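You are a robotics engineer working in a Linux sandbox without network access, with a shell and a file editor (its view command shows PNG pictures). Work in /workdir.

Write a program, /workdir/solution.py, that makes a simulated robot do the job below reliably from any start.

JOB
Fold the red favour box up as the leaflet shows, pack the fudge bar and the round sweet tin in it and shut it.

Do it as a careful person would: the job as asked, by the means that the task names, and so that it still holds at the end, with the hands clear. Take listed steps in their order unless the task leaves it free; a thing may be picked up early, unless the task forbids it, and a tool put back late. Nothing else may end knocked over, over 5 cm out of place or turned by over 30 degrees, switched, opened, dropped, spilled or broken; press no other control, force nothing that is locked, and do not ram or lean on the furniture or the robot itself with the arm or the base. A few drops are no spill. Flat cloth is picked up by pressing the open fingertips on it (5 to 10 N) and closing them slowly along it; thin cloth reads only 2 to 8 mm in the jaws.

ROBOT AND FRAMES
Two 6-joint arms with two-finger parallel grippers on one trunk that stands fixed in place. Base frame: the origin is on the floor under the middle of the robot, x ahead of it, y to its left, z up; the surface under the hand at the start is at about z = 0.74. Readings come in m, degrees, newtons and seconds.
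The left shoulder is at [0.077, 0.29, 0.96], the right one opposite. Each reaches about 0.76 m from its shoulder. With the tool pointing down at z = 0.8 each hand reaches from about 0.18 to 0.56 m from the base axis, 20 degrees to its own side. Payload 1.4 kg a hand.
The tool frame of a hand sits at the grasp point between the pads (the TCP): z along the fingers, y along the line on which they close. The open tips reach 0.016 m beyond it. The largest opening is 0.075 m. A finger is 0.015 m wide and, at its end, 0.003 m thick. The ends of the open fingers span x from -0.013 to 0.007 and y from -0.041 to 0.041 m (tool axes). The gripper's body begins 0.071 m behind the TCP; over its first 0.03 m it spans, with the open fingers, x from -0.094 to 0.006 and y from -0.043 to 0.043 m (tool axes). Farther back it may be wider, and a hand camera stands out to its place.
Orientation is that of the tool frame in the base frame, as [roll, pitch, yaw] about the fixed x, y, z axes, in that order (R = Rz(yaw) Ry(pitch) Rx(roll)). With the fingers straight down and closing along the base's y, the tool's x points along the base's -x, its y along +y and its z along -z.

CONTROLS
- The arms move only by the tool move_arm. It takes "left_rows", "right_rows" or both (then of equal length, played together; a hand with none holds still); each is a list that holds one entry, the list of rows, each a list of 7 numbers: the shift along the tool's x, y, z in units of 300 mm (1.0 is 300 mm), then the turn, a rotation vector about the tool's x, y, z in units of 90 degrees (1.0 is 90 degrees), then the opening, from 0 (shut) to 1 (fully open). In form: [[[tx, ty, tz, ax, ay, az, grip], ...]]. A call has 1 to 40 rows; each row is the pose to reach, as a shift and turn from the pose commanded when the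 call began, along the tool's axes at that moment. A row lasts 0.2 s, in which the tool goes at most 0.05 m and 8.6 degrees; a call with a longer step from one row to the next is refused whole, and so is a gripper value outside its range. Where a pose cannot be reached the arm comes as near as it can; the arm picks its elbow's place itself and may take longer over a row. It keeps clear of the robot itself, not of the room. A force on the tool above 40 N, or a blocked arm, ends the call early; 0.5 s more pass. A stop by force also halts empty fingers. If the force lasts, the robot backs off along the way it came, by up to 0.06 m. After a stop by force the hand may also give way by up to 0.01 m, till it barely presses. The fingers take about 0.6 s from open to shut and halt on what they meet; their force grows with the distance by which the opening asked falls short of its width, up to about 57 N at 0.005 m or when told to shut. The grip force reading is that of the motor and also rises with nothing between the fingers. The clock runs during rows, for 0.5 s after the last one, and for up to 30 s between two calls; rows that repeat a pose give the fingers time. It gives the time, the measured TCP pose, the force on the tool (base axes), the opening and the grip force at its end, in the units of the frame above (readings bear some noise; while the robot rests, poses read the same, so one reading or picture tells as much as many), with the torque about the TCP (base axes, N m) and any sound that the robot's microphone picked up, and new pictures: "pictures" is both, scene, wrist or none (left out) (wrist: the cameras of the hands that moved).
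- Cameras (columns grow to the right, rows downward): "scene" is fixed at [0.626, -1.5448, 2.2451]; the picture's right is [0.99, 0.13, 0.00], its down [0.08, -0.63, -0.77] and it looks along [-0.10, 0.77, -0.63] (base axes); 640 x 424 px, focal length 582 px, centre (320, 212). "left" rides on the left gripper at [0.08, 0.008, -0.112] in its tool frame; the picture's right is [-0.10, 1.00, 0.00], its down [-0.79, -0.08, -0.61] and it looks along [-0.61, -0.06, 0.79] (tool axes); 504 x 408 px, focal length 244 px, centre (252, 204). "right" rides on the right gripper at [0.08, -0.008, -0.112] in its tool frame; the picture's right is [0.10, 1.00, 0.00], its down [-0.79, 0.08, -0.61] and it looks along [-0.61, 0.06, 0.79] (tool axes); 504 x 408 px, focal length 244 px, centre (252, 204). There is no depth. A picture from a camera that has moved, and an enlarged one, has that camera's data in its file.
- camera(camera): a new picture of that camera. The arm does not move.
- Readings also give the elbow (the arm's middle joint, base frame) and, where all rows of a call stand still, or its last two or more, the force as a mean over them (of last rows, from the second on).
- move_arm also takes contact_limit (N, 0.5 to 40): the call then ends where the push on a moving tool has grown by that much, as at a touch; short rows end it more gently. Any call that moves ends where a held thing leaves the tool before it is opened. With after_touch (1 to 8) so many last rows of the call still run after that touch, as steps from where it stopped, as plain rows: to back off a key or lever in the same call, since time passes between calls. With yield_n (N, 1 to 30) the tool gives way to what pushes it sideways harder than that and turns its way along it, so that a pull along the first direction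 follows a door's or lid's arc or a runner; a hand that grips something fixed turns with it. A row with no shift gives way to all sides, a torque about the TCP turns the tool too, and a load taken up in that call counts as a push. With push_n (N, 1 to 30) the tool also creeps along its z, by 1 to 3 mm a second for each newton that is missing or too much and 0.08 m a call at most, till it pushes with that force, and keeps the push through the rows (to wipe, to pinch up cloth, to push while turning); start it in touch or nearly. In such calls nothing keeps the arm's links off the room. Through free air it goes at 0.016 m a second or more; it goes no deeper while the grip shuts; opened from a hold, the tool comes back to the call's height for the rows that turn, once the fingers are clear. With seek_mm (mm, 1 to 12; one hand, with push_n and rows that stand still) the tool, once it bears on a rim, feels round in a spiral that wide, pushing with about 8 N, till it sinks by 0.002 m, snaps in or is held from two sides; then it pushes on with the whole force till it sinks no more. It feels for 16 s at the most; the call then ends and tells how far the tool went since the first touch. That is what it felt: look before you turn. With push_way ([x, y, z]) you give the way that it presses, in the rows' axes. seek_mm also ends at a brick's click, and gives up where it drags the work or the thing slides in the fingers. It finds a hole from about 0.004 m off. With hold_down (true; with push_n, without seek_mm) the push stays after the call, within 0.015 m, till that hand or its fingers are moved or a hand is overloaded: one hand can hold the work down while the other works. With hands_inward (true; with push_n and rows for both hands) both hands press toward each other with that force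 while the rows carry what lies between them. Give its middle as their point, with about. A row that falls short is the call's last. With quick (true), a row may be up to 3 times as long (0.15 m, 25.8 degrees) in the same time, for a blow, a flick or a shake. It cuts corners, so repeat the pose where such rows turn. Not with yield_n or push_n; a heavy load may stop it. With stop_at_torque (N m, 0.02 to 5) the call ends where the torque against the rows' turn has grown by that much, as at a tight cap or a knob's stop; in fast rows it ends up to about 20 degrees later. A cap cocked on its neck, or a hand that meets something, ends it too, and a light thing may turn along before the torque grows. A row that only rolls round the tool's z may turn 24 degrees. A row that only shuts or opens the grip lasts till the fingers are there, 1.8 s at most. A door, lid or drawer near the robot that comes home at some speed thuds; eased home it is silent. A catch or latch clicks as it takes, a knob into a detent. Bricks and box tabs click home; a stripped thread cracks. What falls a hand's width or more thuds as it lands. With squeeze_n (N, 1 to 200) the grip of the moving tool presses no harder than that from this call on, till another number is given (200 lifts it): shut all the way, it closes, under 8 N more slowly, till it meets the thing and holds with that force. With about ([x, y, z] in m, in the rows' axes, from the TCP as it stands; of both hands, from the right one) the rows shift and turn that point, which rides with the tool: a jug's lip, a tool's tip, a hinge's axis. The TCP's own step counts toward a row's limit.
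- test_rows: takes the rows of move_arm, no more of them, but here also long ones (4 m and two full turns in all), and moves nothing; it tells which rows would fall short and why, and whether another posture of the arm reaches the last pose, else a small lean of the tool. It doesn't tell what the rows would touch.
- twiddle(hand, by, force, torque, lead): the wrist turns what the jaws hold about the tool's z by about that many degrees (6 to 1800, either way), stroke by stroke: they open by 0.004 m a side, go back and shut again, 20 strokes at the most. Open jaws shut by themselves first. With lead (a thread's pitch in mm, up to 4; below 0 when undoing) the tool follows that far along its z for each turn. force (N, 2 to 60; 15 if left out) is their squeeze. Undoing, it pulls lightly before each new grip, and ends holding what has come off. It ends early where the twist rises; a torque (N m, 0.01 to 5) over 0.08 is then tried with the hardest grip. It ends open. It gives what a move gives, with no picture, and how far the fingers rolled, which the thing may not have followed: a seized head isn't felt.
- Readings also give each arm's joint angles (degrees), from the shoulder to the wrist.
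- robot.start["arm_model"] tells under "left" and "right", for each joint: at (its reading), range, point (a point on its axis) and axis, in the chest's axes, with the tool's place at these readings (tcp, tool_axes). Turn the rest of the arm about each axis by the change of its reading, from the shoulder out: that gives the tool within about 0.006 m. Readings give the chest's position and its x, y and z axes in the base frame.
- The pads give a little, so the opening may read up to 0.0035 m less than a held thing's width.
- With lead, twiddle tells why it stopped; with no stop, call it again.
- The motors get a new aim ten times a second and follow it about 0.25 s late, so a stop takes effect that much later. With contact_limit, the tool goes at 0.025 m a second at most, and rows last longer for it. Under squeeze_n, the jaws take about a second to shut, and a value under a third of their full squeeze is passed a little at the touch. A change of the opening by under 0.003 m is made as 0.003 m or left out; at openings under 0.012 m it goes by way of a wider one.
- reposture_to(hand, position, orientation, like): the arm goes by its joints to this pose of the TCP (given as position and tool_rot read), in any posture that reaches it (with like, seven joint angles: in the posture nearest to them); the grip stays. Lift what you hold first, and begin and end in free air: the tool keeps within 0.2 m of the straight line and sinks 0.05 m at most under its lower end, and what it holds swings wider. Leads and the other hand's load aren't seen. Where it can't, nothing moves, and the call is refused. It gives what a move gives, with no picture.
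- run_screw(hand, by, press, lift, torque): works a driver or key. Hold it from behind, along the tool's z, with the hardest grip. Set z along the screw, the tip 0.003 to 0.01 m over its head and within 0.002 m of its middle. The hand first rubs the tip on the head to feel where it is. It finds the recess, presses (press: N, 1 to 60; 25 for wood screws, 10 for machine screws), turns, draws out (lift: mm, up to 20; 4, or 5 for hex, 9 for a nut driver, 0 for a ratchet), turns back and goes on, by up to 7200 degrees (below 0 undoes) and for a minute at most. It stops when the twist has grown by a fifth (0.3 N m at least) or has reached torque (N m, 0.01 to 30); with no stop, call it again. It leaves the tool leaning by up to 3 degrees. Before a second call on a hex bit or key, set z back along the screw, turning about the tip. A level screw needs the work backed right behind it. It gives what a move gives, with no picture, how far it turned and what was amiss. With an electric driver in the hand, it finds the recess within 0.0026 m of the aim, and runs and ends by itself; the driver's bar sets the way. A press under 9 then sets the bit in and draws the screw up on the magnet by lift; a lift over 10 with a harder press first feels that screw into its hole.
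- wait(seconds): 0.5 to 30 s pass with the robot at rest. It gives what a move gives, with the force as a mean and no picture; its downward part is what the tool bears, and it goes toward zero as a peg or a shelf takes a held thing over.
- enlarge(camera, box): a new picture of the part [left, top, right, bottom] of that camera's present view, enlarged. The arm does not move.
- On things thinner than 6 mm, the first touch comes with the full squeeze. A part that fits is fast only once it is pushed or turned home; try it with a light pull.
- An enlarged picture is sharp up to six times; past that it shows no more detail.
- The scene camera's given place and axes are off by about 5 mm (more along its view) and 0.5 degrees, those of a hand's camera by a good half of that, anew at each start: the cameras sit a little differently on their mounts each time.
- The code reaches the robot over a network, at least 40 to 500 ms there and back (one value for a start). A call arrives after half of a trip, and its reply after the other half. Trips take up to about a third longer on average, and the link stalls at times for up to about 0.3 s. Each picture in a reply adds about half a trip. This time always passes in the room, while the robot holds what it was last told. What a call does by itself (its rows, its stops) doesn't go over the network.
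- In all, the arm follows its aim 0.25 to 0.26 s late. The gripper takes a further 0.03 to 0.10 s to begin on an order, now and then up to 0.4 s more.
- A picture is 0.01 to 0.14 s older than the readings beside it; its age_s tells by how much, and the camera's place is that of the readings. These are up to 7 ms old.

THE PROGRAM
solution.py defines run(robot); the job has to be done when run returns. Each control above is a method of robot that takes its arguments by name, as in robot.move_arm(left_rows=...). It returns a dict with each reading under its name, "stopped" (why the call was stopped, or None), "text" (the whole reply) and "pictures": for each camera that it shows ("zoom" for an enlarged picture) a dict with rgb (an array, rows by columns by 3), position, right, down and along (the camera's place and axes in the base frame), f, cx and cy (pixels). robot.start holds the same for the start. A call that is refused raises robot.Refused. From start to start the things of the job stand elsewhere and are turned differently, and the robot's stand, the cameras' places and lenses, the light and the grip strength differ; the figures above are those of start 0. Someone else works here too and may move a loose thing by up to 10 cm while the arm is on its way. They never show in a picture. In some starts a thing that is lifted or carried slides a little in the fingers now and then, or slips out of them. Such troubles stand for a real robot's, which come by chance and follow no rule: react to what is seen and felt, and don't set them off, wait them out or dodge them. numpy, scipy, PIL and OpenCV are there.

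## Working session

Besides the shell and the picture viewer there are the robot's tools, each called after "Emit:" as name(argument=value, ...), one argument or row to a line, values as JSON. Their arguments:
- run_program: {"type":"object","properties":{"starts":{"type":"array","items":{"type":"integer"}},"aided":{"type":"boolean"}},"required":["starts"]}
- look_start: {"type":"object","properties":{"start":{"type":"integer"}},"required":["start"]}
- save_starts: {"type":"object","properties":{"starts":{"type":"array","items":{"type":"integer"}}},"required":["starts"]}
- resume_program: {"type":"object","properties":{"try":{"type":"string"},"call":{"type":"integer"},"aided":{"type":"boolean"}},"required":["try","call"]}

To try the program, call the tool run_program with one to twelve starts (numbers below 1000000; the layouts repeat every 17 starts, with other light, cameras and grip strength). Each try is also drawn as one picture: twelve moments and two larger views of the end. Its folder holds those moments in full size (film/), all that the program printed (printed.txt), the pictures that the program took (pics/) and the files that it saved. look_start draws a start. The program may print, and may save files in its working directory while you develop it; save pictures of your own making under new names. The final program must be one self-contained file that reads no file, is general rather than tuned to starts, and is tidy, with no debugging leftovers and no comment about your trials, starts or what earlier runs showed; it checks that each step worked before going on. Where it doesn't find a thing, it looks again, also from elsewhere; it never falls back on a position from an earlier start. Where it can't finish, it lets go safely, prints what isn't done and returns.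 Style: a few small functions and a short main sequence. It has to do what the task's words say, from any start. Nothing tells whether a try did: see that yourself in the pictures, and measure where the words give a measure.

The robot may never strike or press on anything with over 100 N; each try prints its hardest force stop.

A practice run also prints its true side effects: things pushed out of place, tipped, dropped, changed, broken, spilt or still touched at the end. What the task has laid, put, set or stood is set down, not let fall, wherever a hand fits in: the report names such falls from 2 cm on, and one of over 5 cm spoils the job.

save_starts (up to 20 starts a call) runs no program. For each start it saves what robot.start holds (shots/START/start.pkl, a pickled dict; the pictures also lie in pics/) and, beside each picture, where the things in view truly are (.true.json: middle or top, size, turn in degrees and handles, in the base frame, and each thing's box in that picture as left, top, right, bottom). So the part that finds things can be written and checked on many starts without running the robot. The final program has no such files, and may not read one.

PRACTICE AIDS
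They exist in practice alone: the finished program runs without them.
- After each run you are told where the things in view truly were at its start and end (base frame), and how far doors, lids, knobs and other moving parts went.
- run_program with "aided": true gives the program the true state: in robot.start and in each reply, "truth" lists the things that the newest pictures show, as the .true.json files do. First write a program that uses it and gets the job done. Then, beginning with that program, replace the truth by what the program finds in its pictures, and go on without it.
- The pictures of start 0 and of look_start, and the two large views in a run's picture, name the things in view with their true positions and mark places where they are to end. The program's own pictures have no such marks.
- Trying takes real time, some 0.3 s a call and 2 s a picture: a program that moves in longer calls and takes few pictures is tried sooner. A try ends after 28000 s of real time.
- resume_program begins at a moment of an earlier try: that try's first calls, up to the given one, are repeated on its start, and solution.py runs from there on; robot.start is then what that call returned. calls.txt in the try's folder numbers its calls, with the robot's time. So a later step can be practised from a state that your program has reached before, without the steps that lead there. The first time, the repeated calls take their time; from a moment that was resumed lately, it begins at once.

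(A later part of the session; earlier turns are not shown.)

```bash
cd /workdir/dev; W=170 ./last.sh 4 1
```

```text
/workdir/runs/037_start15
plan right r 7:c11
142 4 r tip 111 -2 68 err 2 -5 -3 F 5 -2 3 w74.9/0 [374 235 -0 -88 0] rfe:90 rbe:90 row:90 rwt:57 riw:11 
144 6 r tip 100 1 50 err -10 1 1 F 3 -2 3 w75.0/0 [374 235 -0 -88 0] rwt:100 riw:14 
146 8 r tip 95 4 25 err -5 4 1 F 3 -2 4 w25.9/2 [374 235 -0 -88 0] riw:59 
148 9 r tip 97 2 25 err -8 2 3 F -1 2 8 w18.0/39 [374 235 -0 -88 0] bw:88 rwt:82 riw:85 lfe:73 
150 nipped r tip 97 2 25 err -8 2 3 F -1 1 9 w17.8/37 [374 235 -0 -88 0] 
152 free r tip 103 0 80 err -2 0 -2 F 0 1 -2 w39.7/0 [374 235 2 -88 1] rfe:88 rbe:87 row:63 rwt:60 riw:48 rlw:-2 
MARK sr 152 t=328 [374 235 2 -88 1] fw:89 bw:88 l:-3 rfe:88 rbe:87 row:63 rwt:60 riw:48 rlw:-2 lfe:73 lbe:74 low:2 llw:11
seat 15.425083634879435 [0.7 0.7 0.1] [0.9 0.1 0.5]
156 top r tip 102 2 68 err 1 2 0 F 1 -2 10 w0.0/39 [374 235 -0 -88 0] rfe:87 row:40 rwt:66 riw:56 
158 top r tip 102 0 66 err 1 0 -2 F 3 -2 16 w0.0/38 [374 235 -0 -88 0] riw:57 
160 top r tip 103 -2 62 err 2 -2 -6 F 4 -3 23 w0.0/39 [374 235 -0 -88 0] rbe:89 rwt:61 riw:61 
164  r tip 104 -16 94 err 0 1 2 F -1 3 -1 w0.0/39 [374 235 1 -88 0] rbe:84 row:38 rwt:55 riw:45 
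MARK pr 166 t=342 [374 235 -0 -88 0] fw:80 bw:89 l:-3 rfe:75 rbe:74 row:38 rwt:55 riw:45 rlw:-2 lfe:71 lbe:71 llw:11
hold r 5.0 [ 0.  -0.6  0.8]
168 closed r tip 107 -1 26 err 3 -1 0 F 0 0 2 w32.3/50 [391 284 2 -100 2] bw:64 l:-1 rfe:65 rbe:66 row:20 rwt:51 riw:41 low:0 
plan left back ear l
171 swept l tip -63 65 48 err -5 14 12 F -8 -6 19 w0.0/38 [400 269 1 -105 0] fw:89 row:7 rwt:69 riw:34 lfe:110 
173  l tip -73 -26 38 err 0 1 2 F 1 -1 0 w0.0/39 [397 278 1 -104 0] fw:76 row:9 rwt:60 riw:41 lfe:65 
plan left front ear l
175 swept l tip -59 -56 28 err -1 0 -1 F 2 -1 1 w0.0/38 [392 279 1 -102 1] fw:72 riw:43 lfe:156 
177  l tip -117 -20 36 err 2 -6 0 F -2 1 -1 w0.0/39 [391 280 1 -102 1] lfe:84 
MARK e2 177 t=368 [391 280 1 -102 1] fw:71 bw:64 rfe:65 rbe:66 row:8 rwt:60 riw:43 lfe:84 lbe:71 llw:11
plan left l 3:j3c8 8:c5
179 tilted r tip 160 16 14 err 7 -3 -5 F -2 1 1 w32.1/50 [392 280 1 -102 0] row:7 rwt:51 lfe:81 
183 raised l tip -89 -1 94 err 2 -1 -1 F 1 -1 1 w0.0/39 [390 282 2 -102 1] rwt:56 riw:48 
185  l tip -184 2 59 err 1 1 2 F 0 0 -1 w0.0/39 [390 282 2 -102 1] 
MARK rl 185 t=387 [390 282 2 -102 1] fw:71 bw:63 rfe:65 rbe:66 row:8 rwt:56 riw:48 lfe:81 lbe:71 llw:11
plan left l 0:j10000 1:c4 7:c5
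188 4 l tip -103 7 73 err 5 -1 2 F -1 1 -1 w73.0/0 [390 282 2 -102 1] rwt:58 
190 6 l tip -104 -3 47 err 6 -3 -2 F -2 2 -1 w73.0/0 [390 282 2 -102 1] 
192 8 l tip -99 0 24 err 1 0 0 F 1 -3 0 w27.6/0 [390 282 2 -102 1] 
194 9 l tip -105 1 21 err 0 1 -1 F 1 -2 1 w9.2/0 [390 282 2 -102 1] 
196 nipped l tip -105 -2 20 err 0 -2 -2 F 1 2 0 w0.0/37 [390 282 2 -102 1] 
198 free l tip -107 2 82 err -2 2 0 F -1 1 -2 w40.0/0 [390 282 2 -102 1] lfe:74 lbe:68 
MARK sl 198 t=409 [390 282 2 -102 1] fw:71 bw:63 rfe:65 rbe:66 row:7 rwt:58 riw:46 lfe:74 lbe:68 llw:12
seat 0.7900174817495802 [-0.9  0.4  0.3] [-0.6 -0.   0.8]
202 top l tip -107 1 59 err -6 1 -9 F -1 0 1 w0.0/39 [390 282 2 -102 1] 
204 top l tip -117 2 47 err -16 2 -21 F 3 -2 1 w0.0/39 [390 282 2 -102 1] 
206 top l tip -127 3 36 err -26 3 -32 F -1 1 1 w0.0/39 [390 282 2 -102 1] 
Traceback (most recent call last):
  File "solution.py", line 650, in call
    reply = getattr(self.robot, control)(**arguments)
Refused: 529 is not a number from 0 to 504

208  l tip -119 -8 64 err -2 0 -3 F 0 1 -1 w0.0/39 [390 282 2 -102 1] 
208  r tip 160 11 12 err 10 -8 -14 F 0 0 2 w32.0/50 [390 282 2 -102 1] 
```

```bash
cd /workdir && ls dev dev/src && wc -l dev/*.py dev/src/*.py
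```

```text
dev:
base.py
cal.py
cal2.py
calres.pkl
colfit.py
colfit2.py
dbg.py
dry.py
e1.py
e2.py
e3.py
e4.py
e5.py
e6.py
e6b.py
e7.py
e8.py
exp.py
f1.py
f2.py
f3.py
f4.py
fing.py
fr.py
go.py
harness.py
kin.py
last.sh
lay.py
lib0.py
lib1.py
rect.py
sim.py
src
t1.py
t2.py
util.py

dev/src:
a_geom.py
b_vision.py
c_motion.py
     9 dev/base.py
    52 dev/cal.py
    43 dev/cal2.py
    40 dev/colfit.py
    42 dev/colfit2.py
    18 dev/dbg.py
    26 dev/dry.py
    23 dev/e1.py
    19 dev/e2.py
    25 dev/e3.py
    20 dev/e4.py
    25 dev/e5.py
    26 dev/e6.py
    26 dev/e6b.py
    30 dev/e7.py
    31 dev/e8.py
   259 dev/exp.py
    14 dev/f1.py
     9 dev/f2.py
    10 dev/f3.py
    15 dev/f4.py
    21 dev/fing.py
    15 dev/fr.py
    23 dev/go.py
    75 dev/harness.py
    12 dev/kin.py
    27 dev/lay.py
    92 dev/lib0.py
    82 dev/lib1.py
    12 dev/rect.py
   193 dev/sim.py
    26 dev/t1.py
    30 dev/t2.py
    22 dev/util.py
   186 dev/src/a_geom.py
   184 dev/src/b_vision.py
   299 dev/src/c_motion.py
  2061 total
```

```bash
cd /workdir/dev && cat src/a_geom.py src/c_motion.py
```

```text
"""Fold the red favour box as its leaflet shows, pack the fudge and the tin, and shut it.

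Lengths are in metres and angles in degrees. Poses are 4 x 4 matrices. The box frame lies in the
middle of the floor panel, with x to the box's right, y toward the lid and z up.
"""
import re
from collections import namedtuple

import cv2
import numpy as np
from numpy.linalg import inv, norm
from scipy import ndimage
from scipy.spatial.distance import cdist
from scipy.spatial.transform import Rotation

TABLE = 0.74
CARD = 0.0028
TIP = 0.016
JAWS = 0.075
X, Y, Z = np.eye(3)


class Failed(Exception):
    """A step did not work."""


# ---------------------------------------------------------------- poses

def sin(angle):
    return np.sin(np.radians(angle))


def cos(angle):
    return np.cos(np.radians(angle))


def bearing(y, x):
    return np.degrees(np.arctan2(y, x))


def unit(v):
    return v / (norm(v, axis=-1, keepdims=True) + 1e-12)


def pose(place=(0, 0, 0), turn=(0, 0, 0)):
    """The pose with this place and this rotation vector."""
    T = np.eye(4)
    T[:3, :3] = cv2.Rodrigues(np.radians(turn))[0]
    T[:3, 3] = place
    return T


def spin(axis, angle):
    """The pose, or array of poses, that turns about this axis."""
    K = np.zeros((4, 4))
    K[:3, :3] = [(0, -axis[2], axis[1]), (axis[2], 0, -axis[0]), (-axis[1], axis[0], 0)]
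    return np.eye(4) + np.multiply.outer(sin(angle), K) + np.multiply.outer(1 - cos(angle), K @ K)


def turn_of(T):
    return Rotation.from_matrix(T[:3, :3]).as_rotvec(degrees=True)


def apply(T, points):
    return np.asarray(points) @ np.swapaxes(T[..., :3, :3], -1, -2) + T[..., :3, 3]


def blend(A, B, share):
    T = A @ pose(turn=share * turn_of(inv(A) @ B))
    T[:3, 3] += share * (B - A)[:3, 3]
    return T


def hand_at(place, along, camera, point=(0, 0, TIP)):
    """The tool pose that has `point` at `place`, the fingers `along` and the camera on that side."""
    z = unit(np.array(along, float))
    y = unit(np.cross(z, camera))
    T = np.eye(4)
    T[:3, :3] = np.stack([np.cross(y, z), y, z], 1)
    T[:3, 3] = place - T[:3, :3] @ point
    return T


# ---------------------------------------------------------------- the arms' geometry

LINK_SHIFTS = [pose((x, 0, z)) for x, z in ((0, 0), (0.02, 0), (0, 0.264), (-0.06, 0.245), (0, 0.074), (0, 0))]
LINK_AXES = np.array([Z, Y, Y, Y, X, Z])
WRIST = np.array([-0.044, 0, -0.1663])
MASSES = np.array([0, 1.47, 0.98, 0.47, 0.4, 0.7])
CENTRES = np.array([(0, 0, 0), (0, 0, 0.132), (-0.054, 0, 0.122), (0.05, 0, 0.06), (0, 0, 0), (0, 0, 0.07)])
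LOWEST = np.array([-140, -85, 20, -87, -87, -117])
HIGHEST = np.array([140, 115, 173, 87, 87, 117])
FOOT = {"left": np.array([0.06, 0.3, 0.96]), "right": np.array([0.06, -0.3, 0.96])}


def link_poses(hand, joints):
    """The poses of the six joints and of the tool."""
    poses = [pose(FOOT[hand])]
    for shift, axis, angle in zip(LINK_SHIFTS, LINK_AXES, np.moveaxis(joints, -1, 0)):
        poses.append(poses[-1] @ shift @ spin(axis, angle))
    return np.stack(poses[1:] + [poses[-1] @ pose(-WRIST)], -3)


def joint_torques(links, point, force):
    """What a force on this point does about each joint."""
    axes = (links[..., :6, :3, :3] @ LINK_AXES[..., None])[..., 0]
    return (np.cross(point[..., None, :] - links[..., :6, :3, 3], force) * axes).sum(-1)


def joints_for(hand, T):
    """The joint angles that put the tool at T; out of reach the arm is left stretched."""
    x, y, z = np.moveaxis(apply(T, WRIST) - FOOT[hand], -1, 0)
    swing = bearing(y, x)
    R = spin(Z, -swing) @ T
    pitch = (bearing(R[..., 0, 2], R[..., 2, 2]) + 30) % 360 - 30
    lean, roll = bearing(-R[..., 1, 2], np.hypot(R[..., 1, 0], R[..., 1, 1])), bearing(R[..., 1, 0], R[..., 1, 1])
    out, up = np.hypot(x, y) - 0.02 - 0.074 * sin(pitch), z - 0.074 * cos(pitch)
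    upper, fore = 0.264, np.hypot(0.06, 0.245)
    bend = np.degrees(np.arccos(np.clip((out**2 + up**2 - upper**2 - fore**2) / (2 * upper * fore), -1, 1)))
    shoulder = bearing(out, up) - bearing(fore * sin(bend), upper + fore * cos(bend))
    elbow = bend + bearing(0.06, 0.245)
    return np.stack([swing, shoulder, elbow, pitch - shoulder - elbow, lean, roll], -1)


def true_links(hand, joints, errors):
    """Where the links are at these motor angles, given the errors of the foot, the joints and their sag."""
    links = link_poses(hand, joints)
    centres = (links[..., :6, :3, :3] @ CENTRES[..., None])[..., 0] + links[..., :6, :3, 3]
    load = MASSES @ np.tril(joint_torques(links[..., None, :, :, :], centres, -9.81 * Z))
    links = link_poses(hand, joints + errors[6:12] + errors[12:18] * load)
    return pose(FOOT[hand] + errors[:3], errors[3:6]) @ pose(-FOOT[hand]) @ links


# ---------------------------------------------------------------- the box's geometry

Panel = namedtuple("Panel", "parent hinge outline")


def cut_panel(parent, at, outward, outline):
    """A panel of the flat blank (mm). Its hinge frame has x along the crease and y out over the panel."""
    y = np.array([*outward, 0.0])
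    hinge = pose(np.array([*at, 0]) / 1000)
    hinge[:3, :2] = np.stack([np.cross(y, Z), y], 1)
    corners = cv2.convexHull(np.float32(outline))[:, 0] / 1000
    return Panel(parent, hinge, np.c_[corners, np.zeros(len(corners))])


def cut_blank():
    def across(*half):
        return [(side * x, y) for x, y in half for side in (1, -1)]

    panels = {
        "floor": cut_panel(None, (0, 0), (0, 1), across((108.2, -66.5), (108.2, 66.5))),
        "front wall": cut_panel("floor", (0, -66.5), (0, -1), across((106.3, -66.5), (106.3, -131.4))),
        "back wall": cut_panel("floor", (0, 66.5), (0, 1), across((106.3, 66.5), (106.3, 131.4))),
        "lid": cut_panel("back wall", (0, 131.4), (0, 1), across((97.3, 131.4), (97.3, 260.7))),
        "tuck flap": cut_panel("lid", (0, 260.7), (0, 1), across(
            (92.5, 260.7), (92.5, 298), (89.6, 309), (81.5, 317), (70.5, 320))),
    }
    ear = [(105, 70), (163.5, 70), (167.4, 74), (167.4, 113), (142.6, 126.7), (105, 129.2)]
    wing = [(97, 134.5), (107, 136.2), (115, 140), (124, 146.6), (136, 160.2), (153, 188.6), (153, 235), (97, 254.6)]
    for side, sign in (("right", 1), ("left", -1)):
        for name, parent, at, outline in (
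                ("front ear", "front wall", (105, -66.5), [(x, -y) for x, y in ear]),
                ("back ear", "back wall", (105, 66.5), ear),
                ("outer wall", "floor", (108.2, 0), [(108.2, 68), (173.3, 68), (173.3, -68), (108.2, -68)]),
                ("wall top", f"{side} outer wall", (173.3, 0), [(173.3, 63.7), (180.2, 63.7), (180.2, -63.7), (173.3, -63.7)]),
                ("inner wall", f"{side} wall top", (180.2, 0), [(180.2, 63.7), (243.5, 60.6), (243.5, -60.6), (180.2, -63.7)]),
                ("lid wing", "lid", (97, 131.4), wing)):
            panels[f"{side} {name}"] = cut_panel(parent, (sign * at[0], at[1]), (sign, 0), np.array(outline) * (sign, 1))
    return panels


PANELS = cut_blank()
CREASES = list(PANELS)[1:]


def panel_poses(floor, angles):
    """For each panel, the pose that carries it from the flat blank to where it is."""
    poses = {"floor": floor}
    for name, angle in zip(CREASES, angles):
        parent, hinge, _ = PANELS[name]
        poses[name] = poses[parent] @ pose(hinge[:3, 3], angle * hinge[:3, 0]) @ pose(-hinge[:3, 3])
    return poses


# ---------------------------------------------------------------- moving the arms

STIFFNESS = np.array([400, 400, 400, 22, 15, 15])
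SLACK = np.array([0.05, 0.25, 0.2, 0.5, 0.55, 0.5])
BEAM = np.array([(-0.2, -0.49, 0.82), (0.15, 0.49, 0.93)])
JOINT_MARGIN = np.array([20, 20, 20, 20, 35, 15])
NO_FORCE = np.zeros(3)
RANDOM = np.random.default_rng(0)


def hull_balls():
    """Balls that cover an arm: the link of each, how it moves with the jaws, its centre and its radius."""
    rods = [(1, 0, (0, 0, 150, 42), (0, 0, 264, 42)), (2, 0, (-60, 0, 40, 38), (-60, 0, 245, 38)),
            (3, 0, (-45, 0, 10, 34), (-60, 0, 74, 34)), (4, 0, (0, 0, -10, 33), (0, 0, 55, 33)),
            (6, 0, (0, 0, -112, 13), (60, 0, -112, 13)), (6, 0, (85, -4, -120, 26), (85, 4, -120, 26))]
    rods += [(6, 0, (x, -29, -86, 16), (x, 29, -86, 16)) for x in (-8, -44, -80)]
    finger = [((3.5, 1, 9, 2.3), (3, 3, -10, 3.3)), ((-7, 1, 10, 2.3), (-25, 3, -10, 3.3)),
              ((2, 4, -16, 4), (-3, 10, -45, 9)), ((-30, 4, -16, 4), (-55, 10, -47, 9)),
              ((-9, 3, -10, 3.3), (-28, 10, -45, 9)), ((-4, 10, -60, 10), (-85, 10, -60, 10))]
    rods += [(6, side, *np.multiply(ends, (1, side, 1, 1))) for side in (1, -1) for ends in finger]
    balls = np.array([(link, side, *ball / 1000) for link, side, a, b in rods
                      for ball in np.linspace(a, b, 2 + int(1.1 * norm(np.subtract(a, b)) / (a[3] + b[3])))])
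    return balls[:, 0].astype(int), balls[:, 1], balls[:, 2:5], balls[:, 5]


BALL_LINK, BALL_SIDE, BALL_CENTRE, BALL_RADIUS = hull_balls()
BALL_MARGIN = np.where(BALL_SIDE, 0.2 * norm(BALL_CENTRE - TIP * Z, axis=1) - 0.001, 0.02).clip(max=0.02)


def hull(links, width):
    links = links[..., BALL_LINK, :3, :]
    return (links[..., :3] @ (BALL_CENTRE + np.outer(BALL_SIDE * width / 2, Y))[..., None])[..., 0] + links[..., 3]


def distance_to_panel(name, T, points):
    points, outline = apply(inv(T), points), PANELS[name].outline
    out = unit(np.cross(np.roll(outline, -1, 0) - outline, Z))
    beside = (out @ points.T - (outline * out).sum(1)[:, None]).max(0).clip(0)
    return np.hypot(beside, points[:, 2]) - CARD / 2


ATTITUDES = np.array([spin(Z, side) @ spin(Y, 180 - tilt) @ spin(Z, roll + side) for tilt in range(0, 100, 12)
                      for side in np.arange(0, 360, 360 / max(1, round(30 * sin(tilt)))) for roll in range(0, 360, 20)])
Step = namedtuple("Step", "poses panels force jaws held", defaults=(NO_FORCE, 0, None))


def tips_at(place, attitudes=ATTITUDES):
    """Tool poses that have the fingertips' middle at this place."""
    return pose(place) @ attitudes @ pose(-TIP * Z)


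def closing_along(axis):
    """The attitudes that have the tool's y, along which the jaws close, on this axis."""
    along = np.cross(axis, Z + 0.01 * X)
    return hand_at((0, 0, 0), along, np.cross(axis, along), (0, 0, 0)) @ spin(Y, np.arange(0, 360, 4))


class Arm:
    """One arm. It takes true tool poses and allows for its errors, its joints' friction and their softness."""

    def __init__(self, rig, hand):
        self.rig, self.hand = rig, hand
        self.jaws = self.width
        self.restart(self.reading())

    def restart(self, command):
        self.command, self.aim = command, joints_for(self.hand, command)
        self.slack, self.preload = np.zeros(6), np.zeros(6)

    def reading(self):
        readings = self.rig.readings
        turn = Rotation.from_euler("xyz", readings[self.hand + "_tool_rot"], degrees=True)
        return pose(readings[self.hand + "_position"], turn.as_rotvec(degrees=True))

    @property
    def width(self):
        return self.rig.readings[self.hand + "_gripper_width"]

    @property
    def joints(self):
        return joints_for(self.hand, self.reading())

    @property
    def tool(self):
        return self.rig.tracker.tool(self.hand, self.joints)

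    @property
    def goal(self):
        return self.rig.tracker.tool(self.hand, self.aim)

    def solve(self, T):
        """The motor angles at which the tool is truly at T."""
        joints = joints_for(self.hand, T)
        for _ in range(4):
            offset = inv(self.rig.tracker.tool(self.hand, joints)) @ link_poses(self.hand, joints)[-1]
            joints = joints_for(self.hand, T @ offset)
        return joints

    def move(self, poses, force=NO_FORCE, jaws=None, point=(0, 0, TIP), pace=0.02, **options):
        """Go through the poses in straight lines, leaning on `point` of the tool with `force`.

        Force, jaws and point are given once or for each pose.
        """
        n = len(poses)
        rows, before = [], self.goal
        for T, push, width, at in zip(poses, np.broadcast_to(force, (n, 3)),
                                      np.broadcast_to(self.jaws if jaws is None else jaws, n), np.broadcast_to(point, (n, 3))):
            preload = np.degrees(joint_torques(link_poses(self.hand, self.solve(T)), apply(T, at), push) / STIFFNESS)
            way = max(norm((T - before)[:3, 3]), 0.003 * abs(self.solve(T) - self.solve(before)).max())
            for share in np.linspace(0, 1, 2 + int(way / pace))[1:]:
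                rows.append((self.solve(blend(before, T, share)), self.preload + share * (preload - self.preload),
                             self.jaws + share * (width - self.jaws)))
            before, self.preload, self.jaws = T, preload, width
        self.follow(rows, **options)

    def trim(self):
        """Make up for what the joints fell short of their aim."""
        miss = self.aim - self.joints
        self.preload = self.preload + miss
        self.slack = np.clip(self.slack + 2 * miss, -SLACK, SLACK)
        self.follow([(self.aim, self.preload, self.jaws)])

    def follow(self, rows, **options):
        """Run rows of joint angles, joint preload and jaw width."""
        steps = [(self.command, 0)]
        for joints, preload, width in rows:
            self.slack, self.aim = np.clip(self.slack + 4 * (joints - self.aim), -SLACK, SLACK), joints
            A, B = steps[-1][0], link_poses(self.hand, np.clip(joints + self.slack + preload, LOWEST, HIGHEST))[-1]
            parts = 1 + int(max(norm((B - A)[:3, 3]) / 0.048, norm(turn_of(inv(A) @ B)) / 8.3))
            steps += [(blend(A, B, (i + 1) / parts), width) for i in range(parts)]
        del steps[0]
        while steps:
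            rows = [np.r_[D[:3, 3] / 0.3, turn_of(D) / 90, np.clip(width / JAWS, 0, 1)].tolist()
                    for T, width in steps[:40] for D in [inv(self.command) @ T]]
            reply = self.rig.call("move_arm", **{self.hand + "_rows": [rows]}, **options)
            lost = re.search(r"row (\d+).*left the tool", reply["text"])
            if lost:
                self.command, steps = self.reading(), steps[min(int(lost[1]), len(steps) - 1):]
            elif reply["stopped"] or "approached as far" in reply["text"]:
                self.restart(self.reading())
                raise Failed(f"the {self.hand} hand was stopped on its way")
            else:
                self.command, steps = steps[len(rows) - 1][0], steps[len(rows):]

    def shift(self, by, **options):
        self.move([pose(by) @ self.goal], **options)

    def gaps(self, links, width, panels):
        """How far each ball of this arm is from the card, and from the other arm, the table and the robot's beam."""
        other, big = self.rig.other(self), BALL_RADIUS > 0.005
        others = hull(self.rig.tracker.links(other.hand, other.joints), other.width)[big]
        balls = hull(links, width).reshape(-1, 3)
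        card = [distance_to_panel(name, T, balls) for name, T in panels.items()]
        hard = [(cdist(balls, others) - BALL_RADIUS[big]).min(1) - 0.015, norm(balls - balls.clip(*BEAM), axis=1),
                balls[:, 2] - TABLE]
        return np.reshape([np.min(card, 0), np.min(hard, 0)], (2, -1, len(BALL_RADIUS))) - BALL_RADIUS

    def strain(self, step):
        """The joint angles for each pose of a step, and its costs: in the joints, near card and near hard things."""
        poses = pose(-0.003 * unit(step.force) * (not step.held)) @ step.poses
        joints = joints_for(self.hand, poses)
        links = link_poses(self.hand, joints)
        give = np.degrees(joint_torques(links, apply(poses, TIP * Z), step.force) / STIFFNESS)
        motors = joints + give - self.rig.tracker.state[ERRORS[self.hand]][6:12]
        room = (np.minimum(motors - LOWEST, HIGHEST - motors) / JOINT_MARGIN).min(1)
        costs = np.zeros((3, len(joints)))
        costs[0] = np.where(room > 0, 60 * (1 - room).clip(0)**4 + (give**2).sum(1) / 30, 1e4)
        gaps = self.gaps(links[room > 0], max(step.jaws, CARD), step.panels)
        if step.held is not None:
            gaps[0][:, BALL_SIDE != 0] += BALL_MARGIN[BALL_SIDE != 0]
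        costs[1:, room > 0] = [[30], [300]] * ((BALL_MARGIN - gaps) / (BALL_MARGIN + 0.002)).max(2).clip(0)**4
        return joints, costs

    def plan(self, steps):
        """Choose one pose of each step so that the arm is at ease all the way and turns little."""
        total, before, trail = np.zeros(1), self.aim[None], []
        for step in steps:
            joints, costs = self.strain(step)
            good = np.sort(np.argsort(costs.sum(0))[:500])
            turn = cdist(joints[good], before, "sqeuclidean") / (25 if trail else 150)**2
            ways = total + turn + turn**2 / 2
            if step.held:
                ways[~np.eye(len(good), dtype=bool)] = np.inf
            total, before = ways.min(1) + costs.sum(0)[good], joints[good]
            trail.append((step.poses[good], costs.T[good], ways.argmin(1)))
        best, chosen = total.argmin(), []
        for poses, costs, source in reversed(trail):
            chosen.insert(0, (poses[best], costs[best]))
            best = source[best]
        return [np.array(column) for column in zip(*chosen)]

    def room(self, joints, width):
        """How far each ball is from anything, at each of these motor angles."""
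        return self.gaps(self.rig.tracker.links(self.hand, joints), width, self.rig.panels()).min(0)

    def sweep_of(self, joints, turns):
        """How far the fastest part of the arm goes for these turns of its joints."""
        a, b = (hull(link_poses(self.hand, joints + share * turns), 0) for share in (0, 0.01))
        return 100 * norm(b - a, axis=-1).max(-1)

    def line(self, a, b, spacing):
        return np.linspace(a, b, 2 + int(self.sweep_of((a + b) / 2, b - a) / spacing))[1:]

    def escape(self, joints, width):
        """Small steps that lead from these motor angles away from everything near."""
        way, turn = [joints], np.zeros(6)
        while len(way) < 16:
            turns = turn + RANDOM.normal(0, (0.3, 0.5, 0.7, 1.2, 1.2, 2), (80, 6))
            turns *= 0.008 / self.sweep_of(way[-1], turns)[:, None]
            options = np.r_[way[-1:], np.clip(way[-1] + turns, LOWEST, HIGHEST)]
            room = self.room(options, width)
            best = np.exp(-room / 0.006).sum(1).argmin()
            if best == 0 or room[0].min() > 0.03:
                break
            turn = options[best] - way[-1]
            way.append(options[best])
        return way

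    def route(self, a, b, width):
        """A short way through free air between two sets of motor angles."""
        least = min(0.025, self.room(np.array([a, b]), width).min() - 0.003)

        def near(joints):
            shift = RANDOM.normal((0, 0, 0.06), 0.07)
            return np.clip(joints_for(self.hand, pose(shift) @ link_poses(self.hand, joints)[-1]), LOWEST, HIGHEST)

        def through(stops, spacing):
            return np.concatenate([self.line(*ends, spacing) for ends in zip([a, *stops], [*stops, b])])

        for count in (1, 60, 600):
            ways = [[]] + [[near(a + RANDOM.random(6) * (b - a))] for _ in range(count)]
            ways += [[near(a), near(b)] for _ in range(count)]
            for stops in sorted(ways[:1] if count == 1 else ways, key=lambda stops: len(through(stops, 0.02))):
                if all(self.room(through(stops, spacing), width).min() > least for spacing in (0.08, 0.015)):
                    return through(stops, 0.04)
        raise Failed(f"there is no free way for the {self.hand} hand")

    def travel(self, T, jaws=JAWS):
        """Go to T through free air."""
        end = self.solve(T)
        if (end < LOWEST).any() or (end > HIGHEST).any():
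            raise Failed(f"the {self.hand} hand cannot reach its place")
        leave, arrive = self.escape(self.aim, self.jaws), self.escape(end, jaws)
        way = [(joints, self.jaws) for joints in leave[::-2][::-1]]
        way += [(joints, jaws) for joints in [*self.route(leave[-1], arrive[-1], jaws), *arrive[::-2], end]]
        self.jaws, self.preload = jaws, np.zeros(6)
        self.follow([(joints, self.preload, width) for joints, width in way])

    def synchronise(self):
        """Tell the robot the present pose outright, so that rows count from a known command."""
        T = self.reading()
        self.rig.call("reposture_to", hand=self.hand, position=T[:3, 3].tolist(),
                      orientation=list(self.rig.readings[self.hand + "_tool_rot"]))
        self.restart(T)

    def shoot(self):
        picture = self.rig.call("camera", camera=self.hand)["pictures"][self.hand]
        return Shot(self.hand, self.joints, self.width, picture["rgb"], picture["f"], centre_of(picture))


def centre_of(picture):
    return np.array([picture["cx"], picture["cy"]]) - 0.5


def camera_of(picture):
    axes = Rotation.from_matrix(np.stack([picture["right"], picture["down"], picture["along"]], 1))
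    return pose(picture["position"], axes.as_rotvec(degrees=True))


class Rig:
    """The robot with its two arms and what it knows of the box."""

    def __init__(self, robot):
        self.robot, self.readings = robot, dict(robot.start)
        self.left, self.right = self.arms = Arm(self, "left"), Arm(self, "right")
        self.tracker = Tracker({arm.hand: inv(arm.reading()) @ camera_of(robot.start["pictures"][arm.hand])
                                for arm in self.arms})

    def call(self, control, **arguments):
        reply = getattr(self.robot, control)(**arguments)
        self.readings.update(reply)
        return reply

    def other(self, arm):
        return self.right if arm is self.left else self.left

    def panels(self, angles=None, moved=np.eye(4)):
        """The poses of the panels as they are, or as they would be with some creases at other angles."""
        return panel_poses(moved @ self.box, [(angles or {}).get(name, self.tracker.angle(name)) for name in CREASES])

    @property
    def box(self):
        return self.tracker.box()

    def hinge(self, crease):
        """The crease's frame: x along it, y over the unfolded panel, z the way that it folds."""
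        return self.panels()[PANELS[crease].parent] @ PANELS[crease].hinge
```

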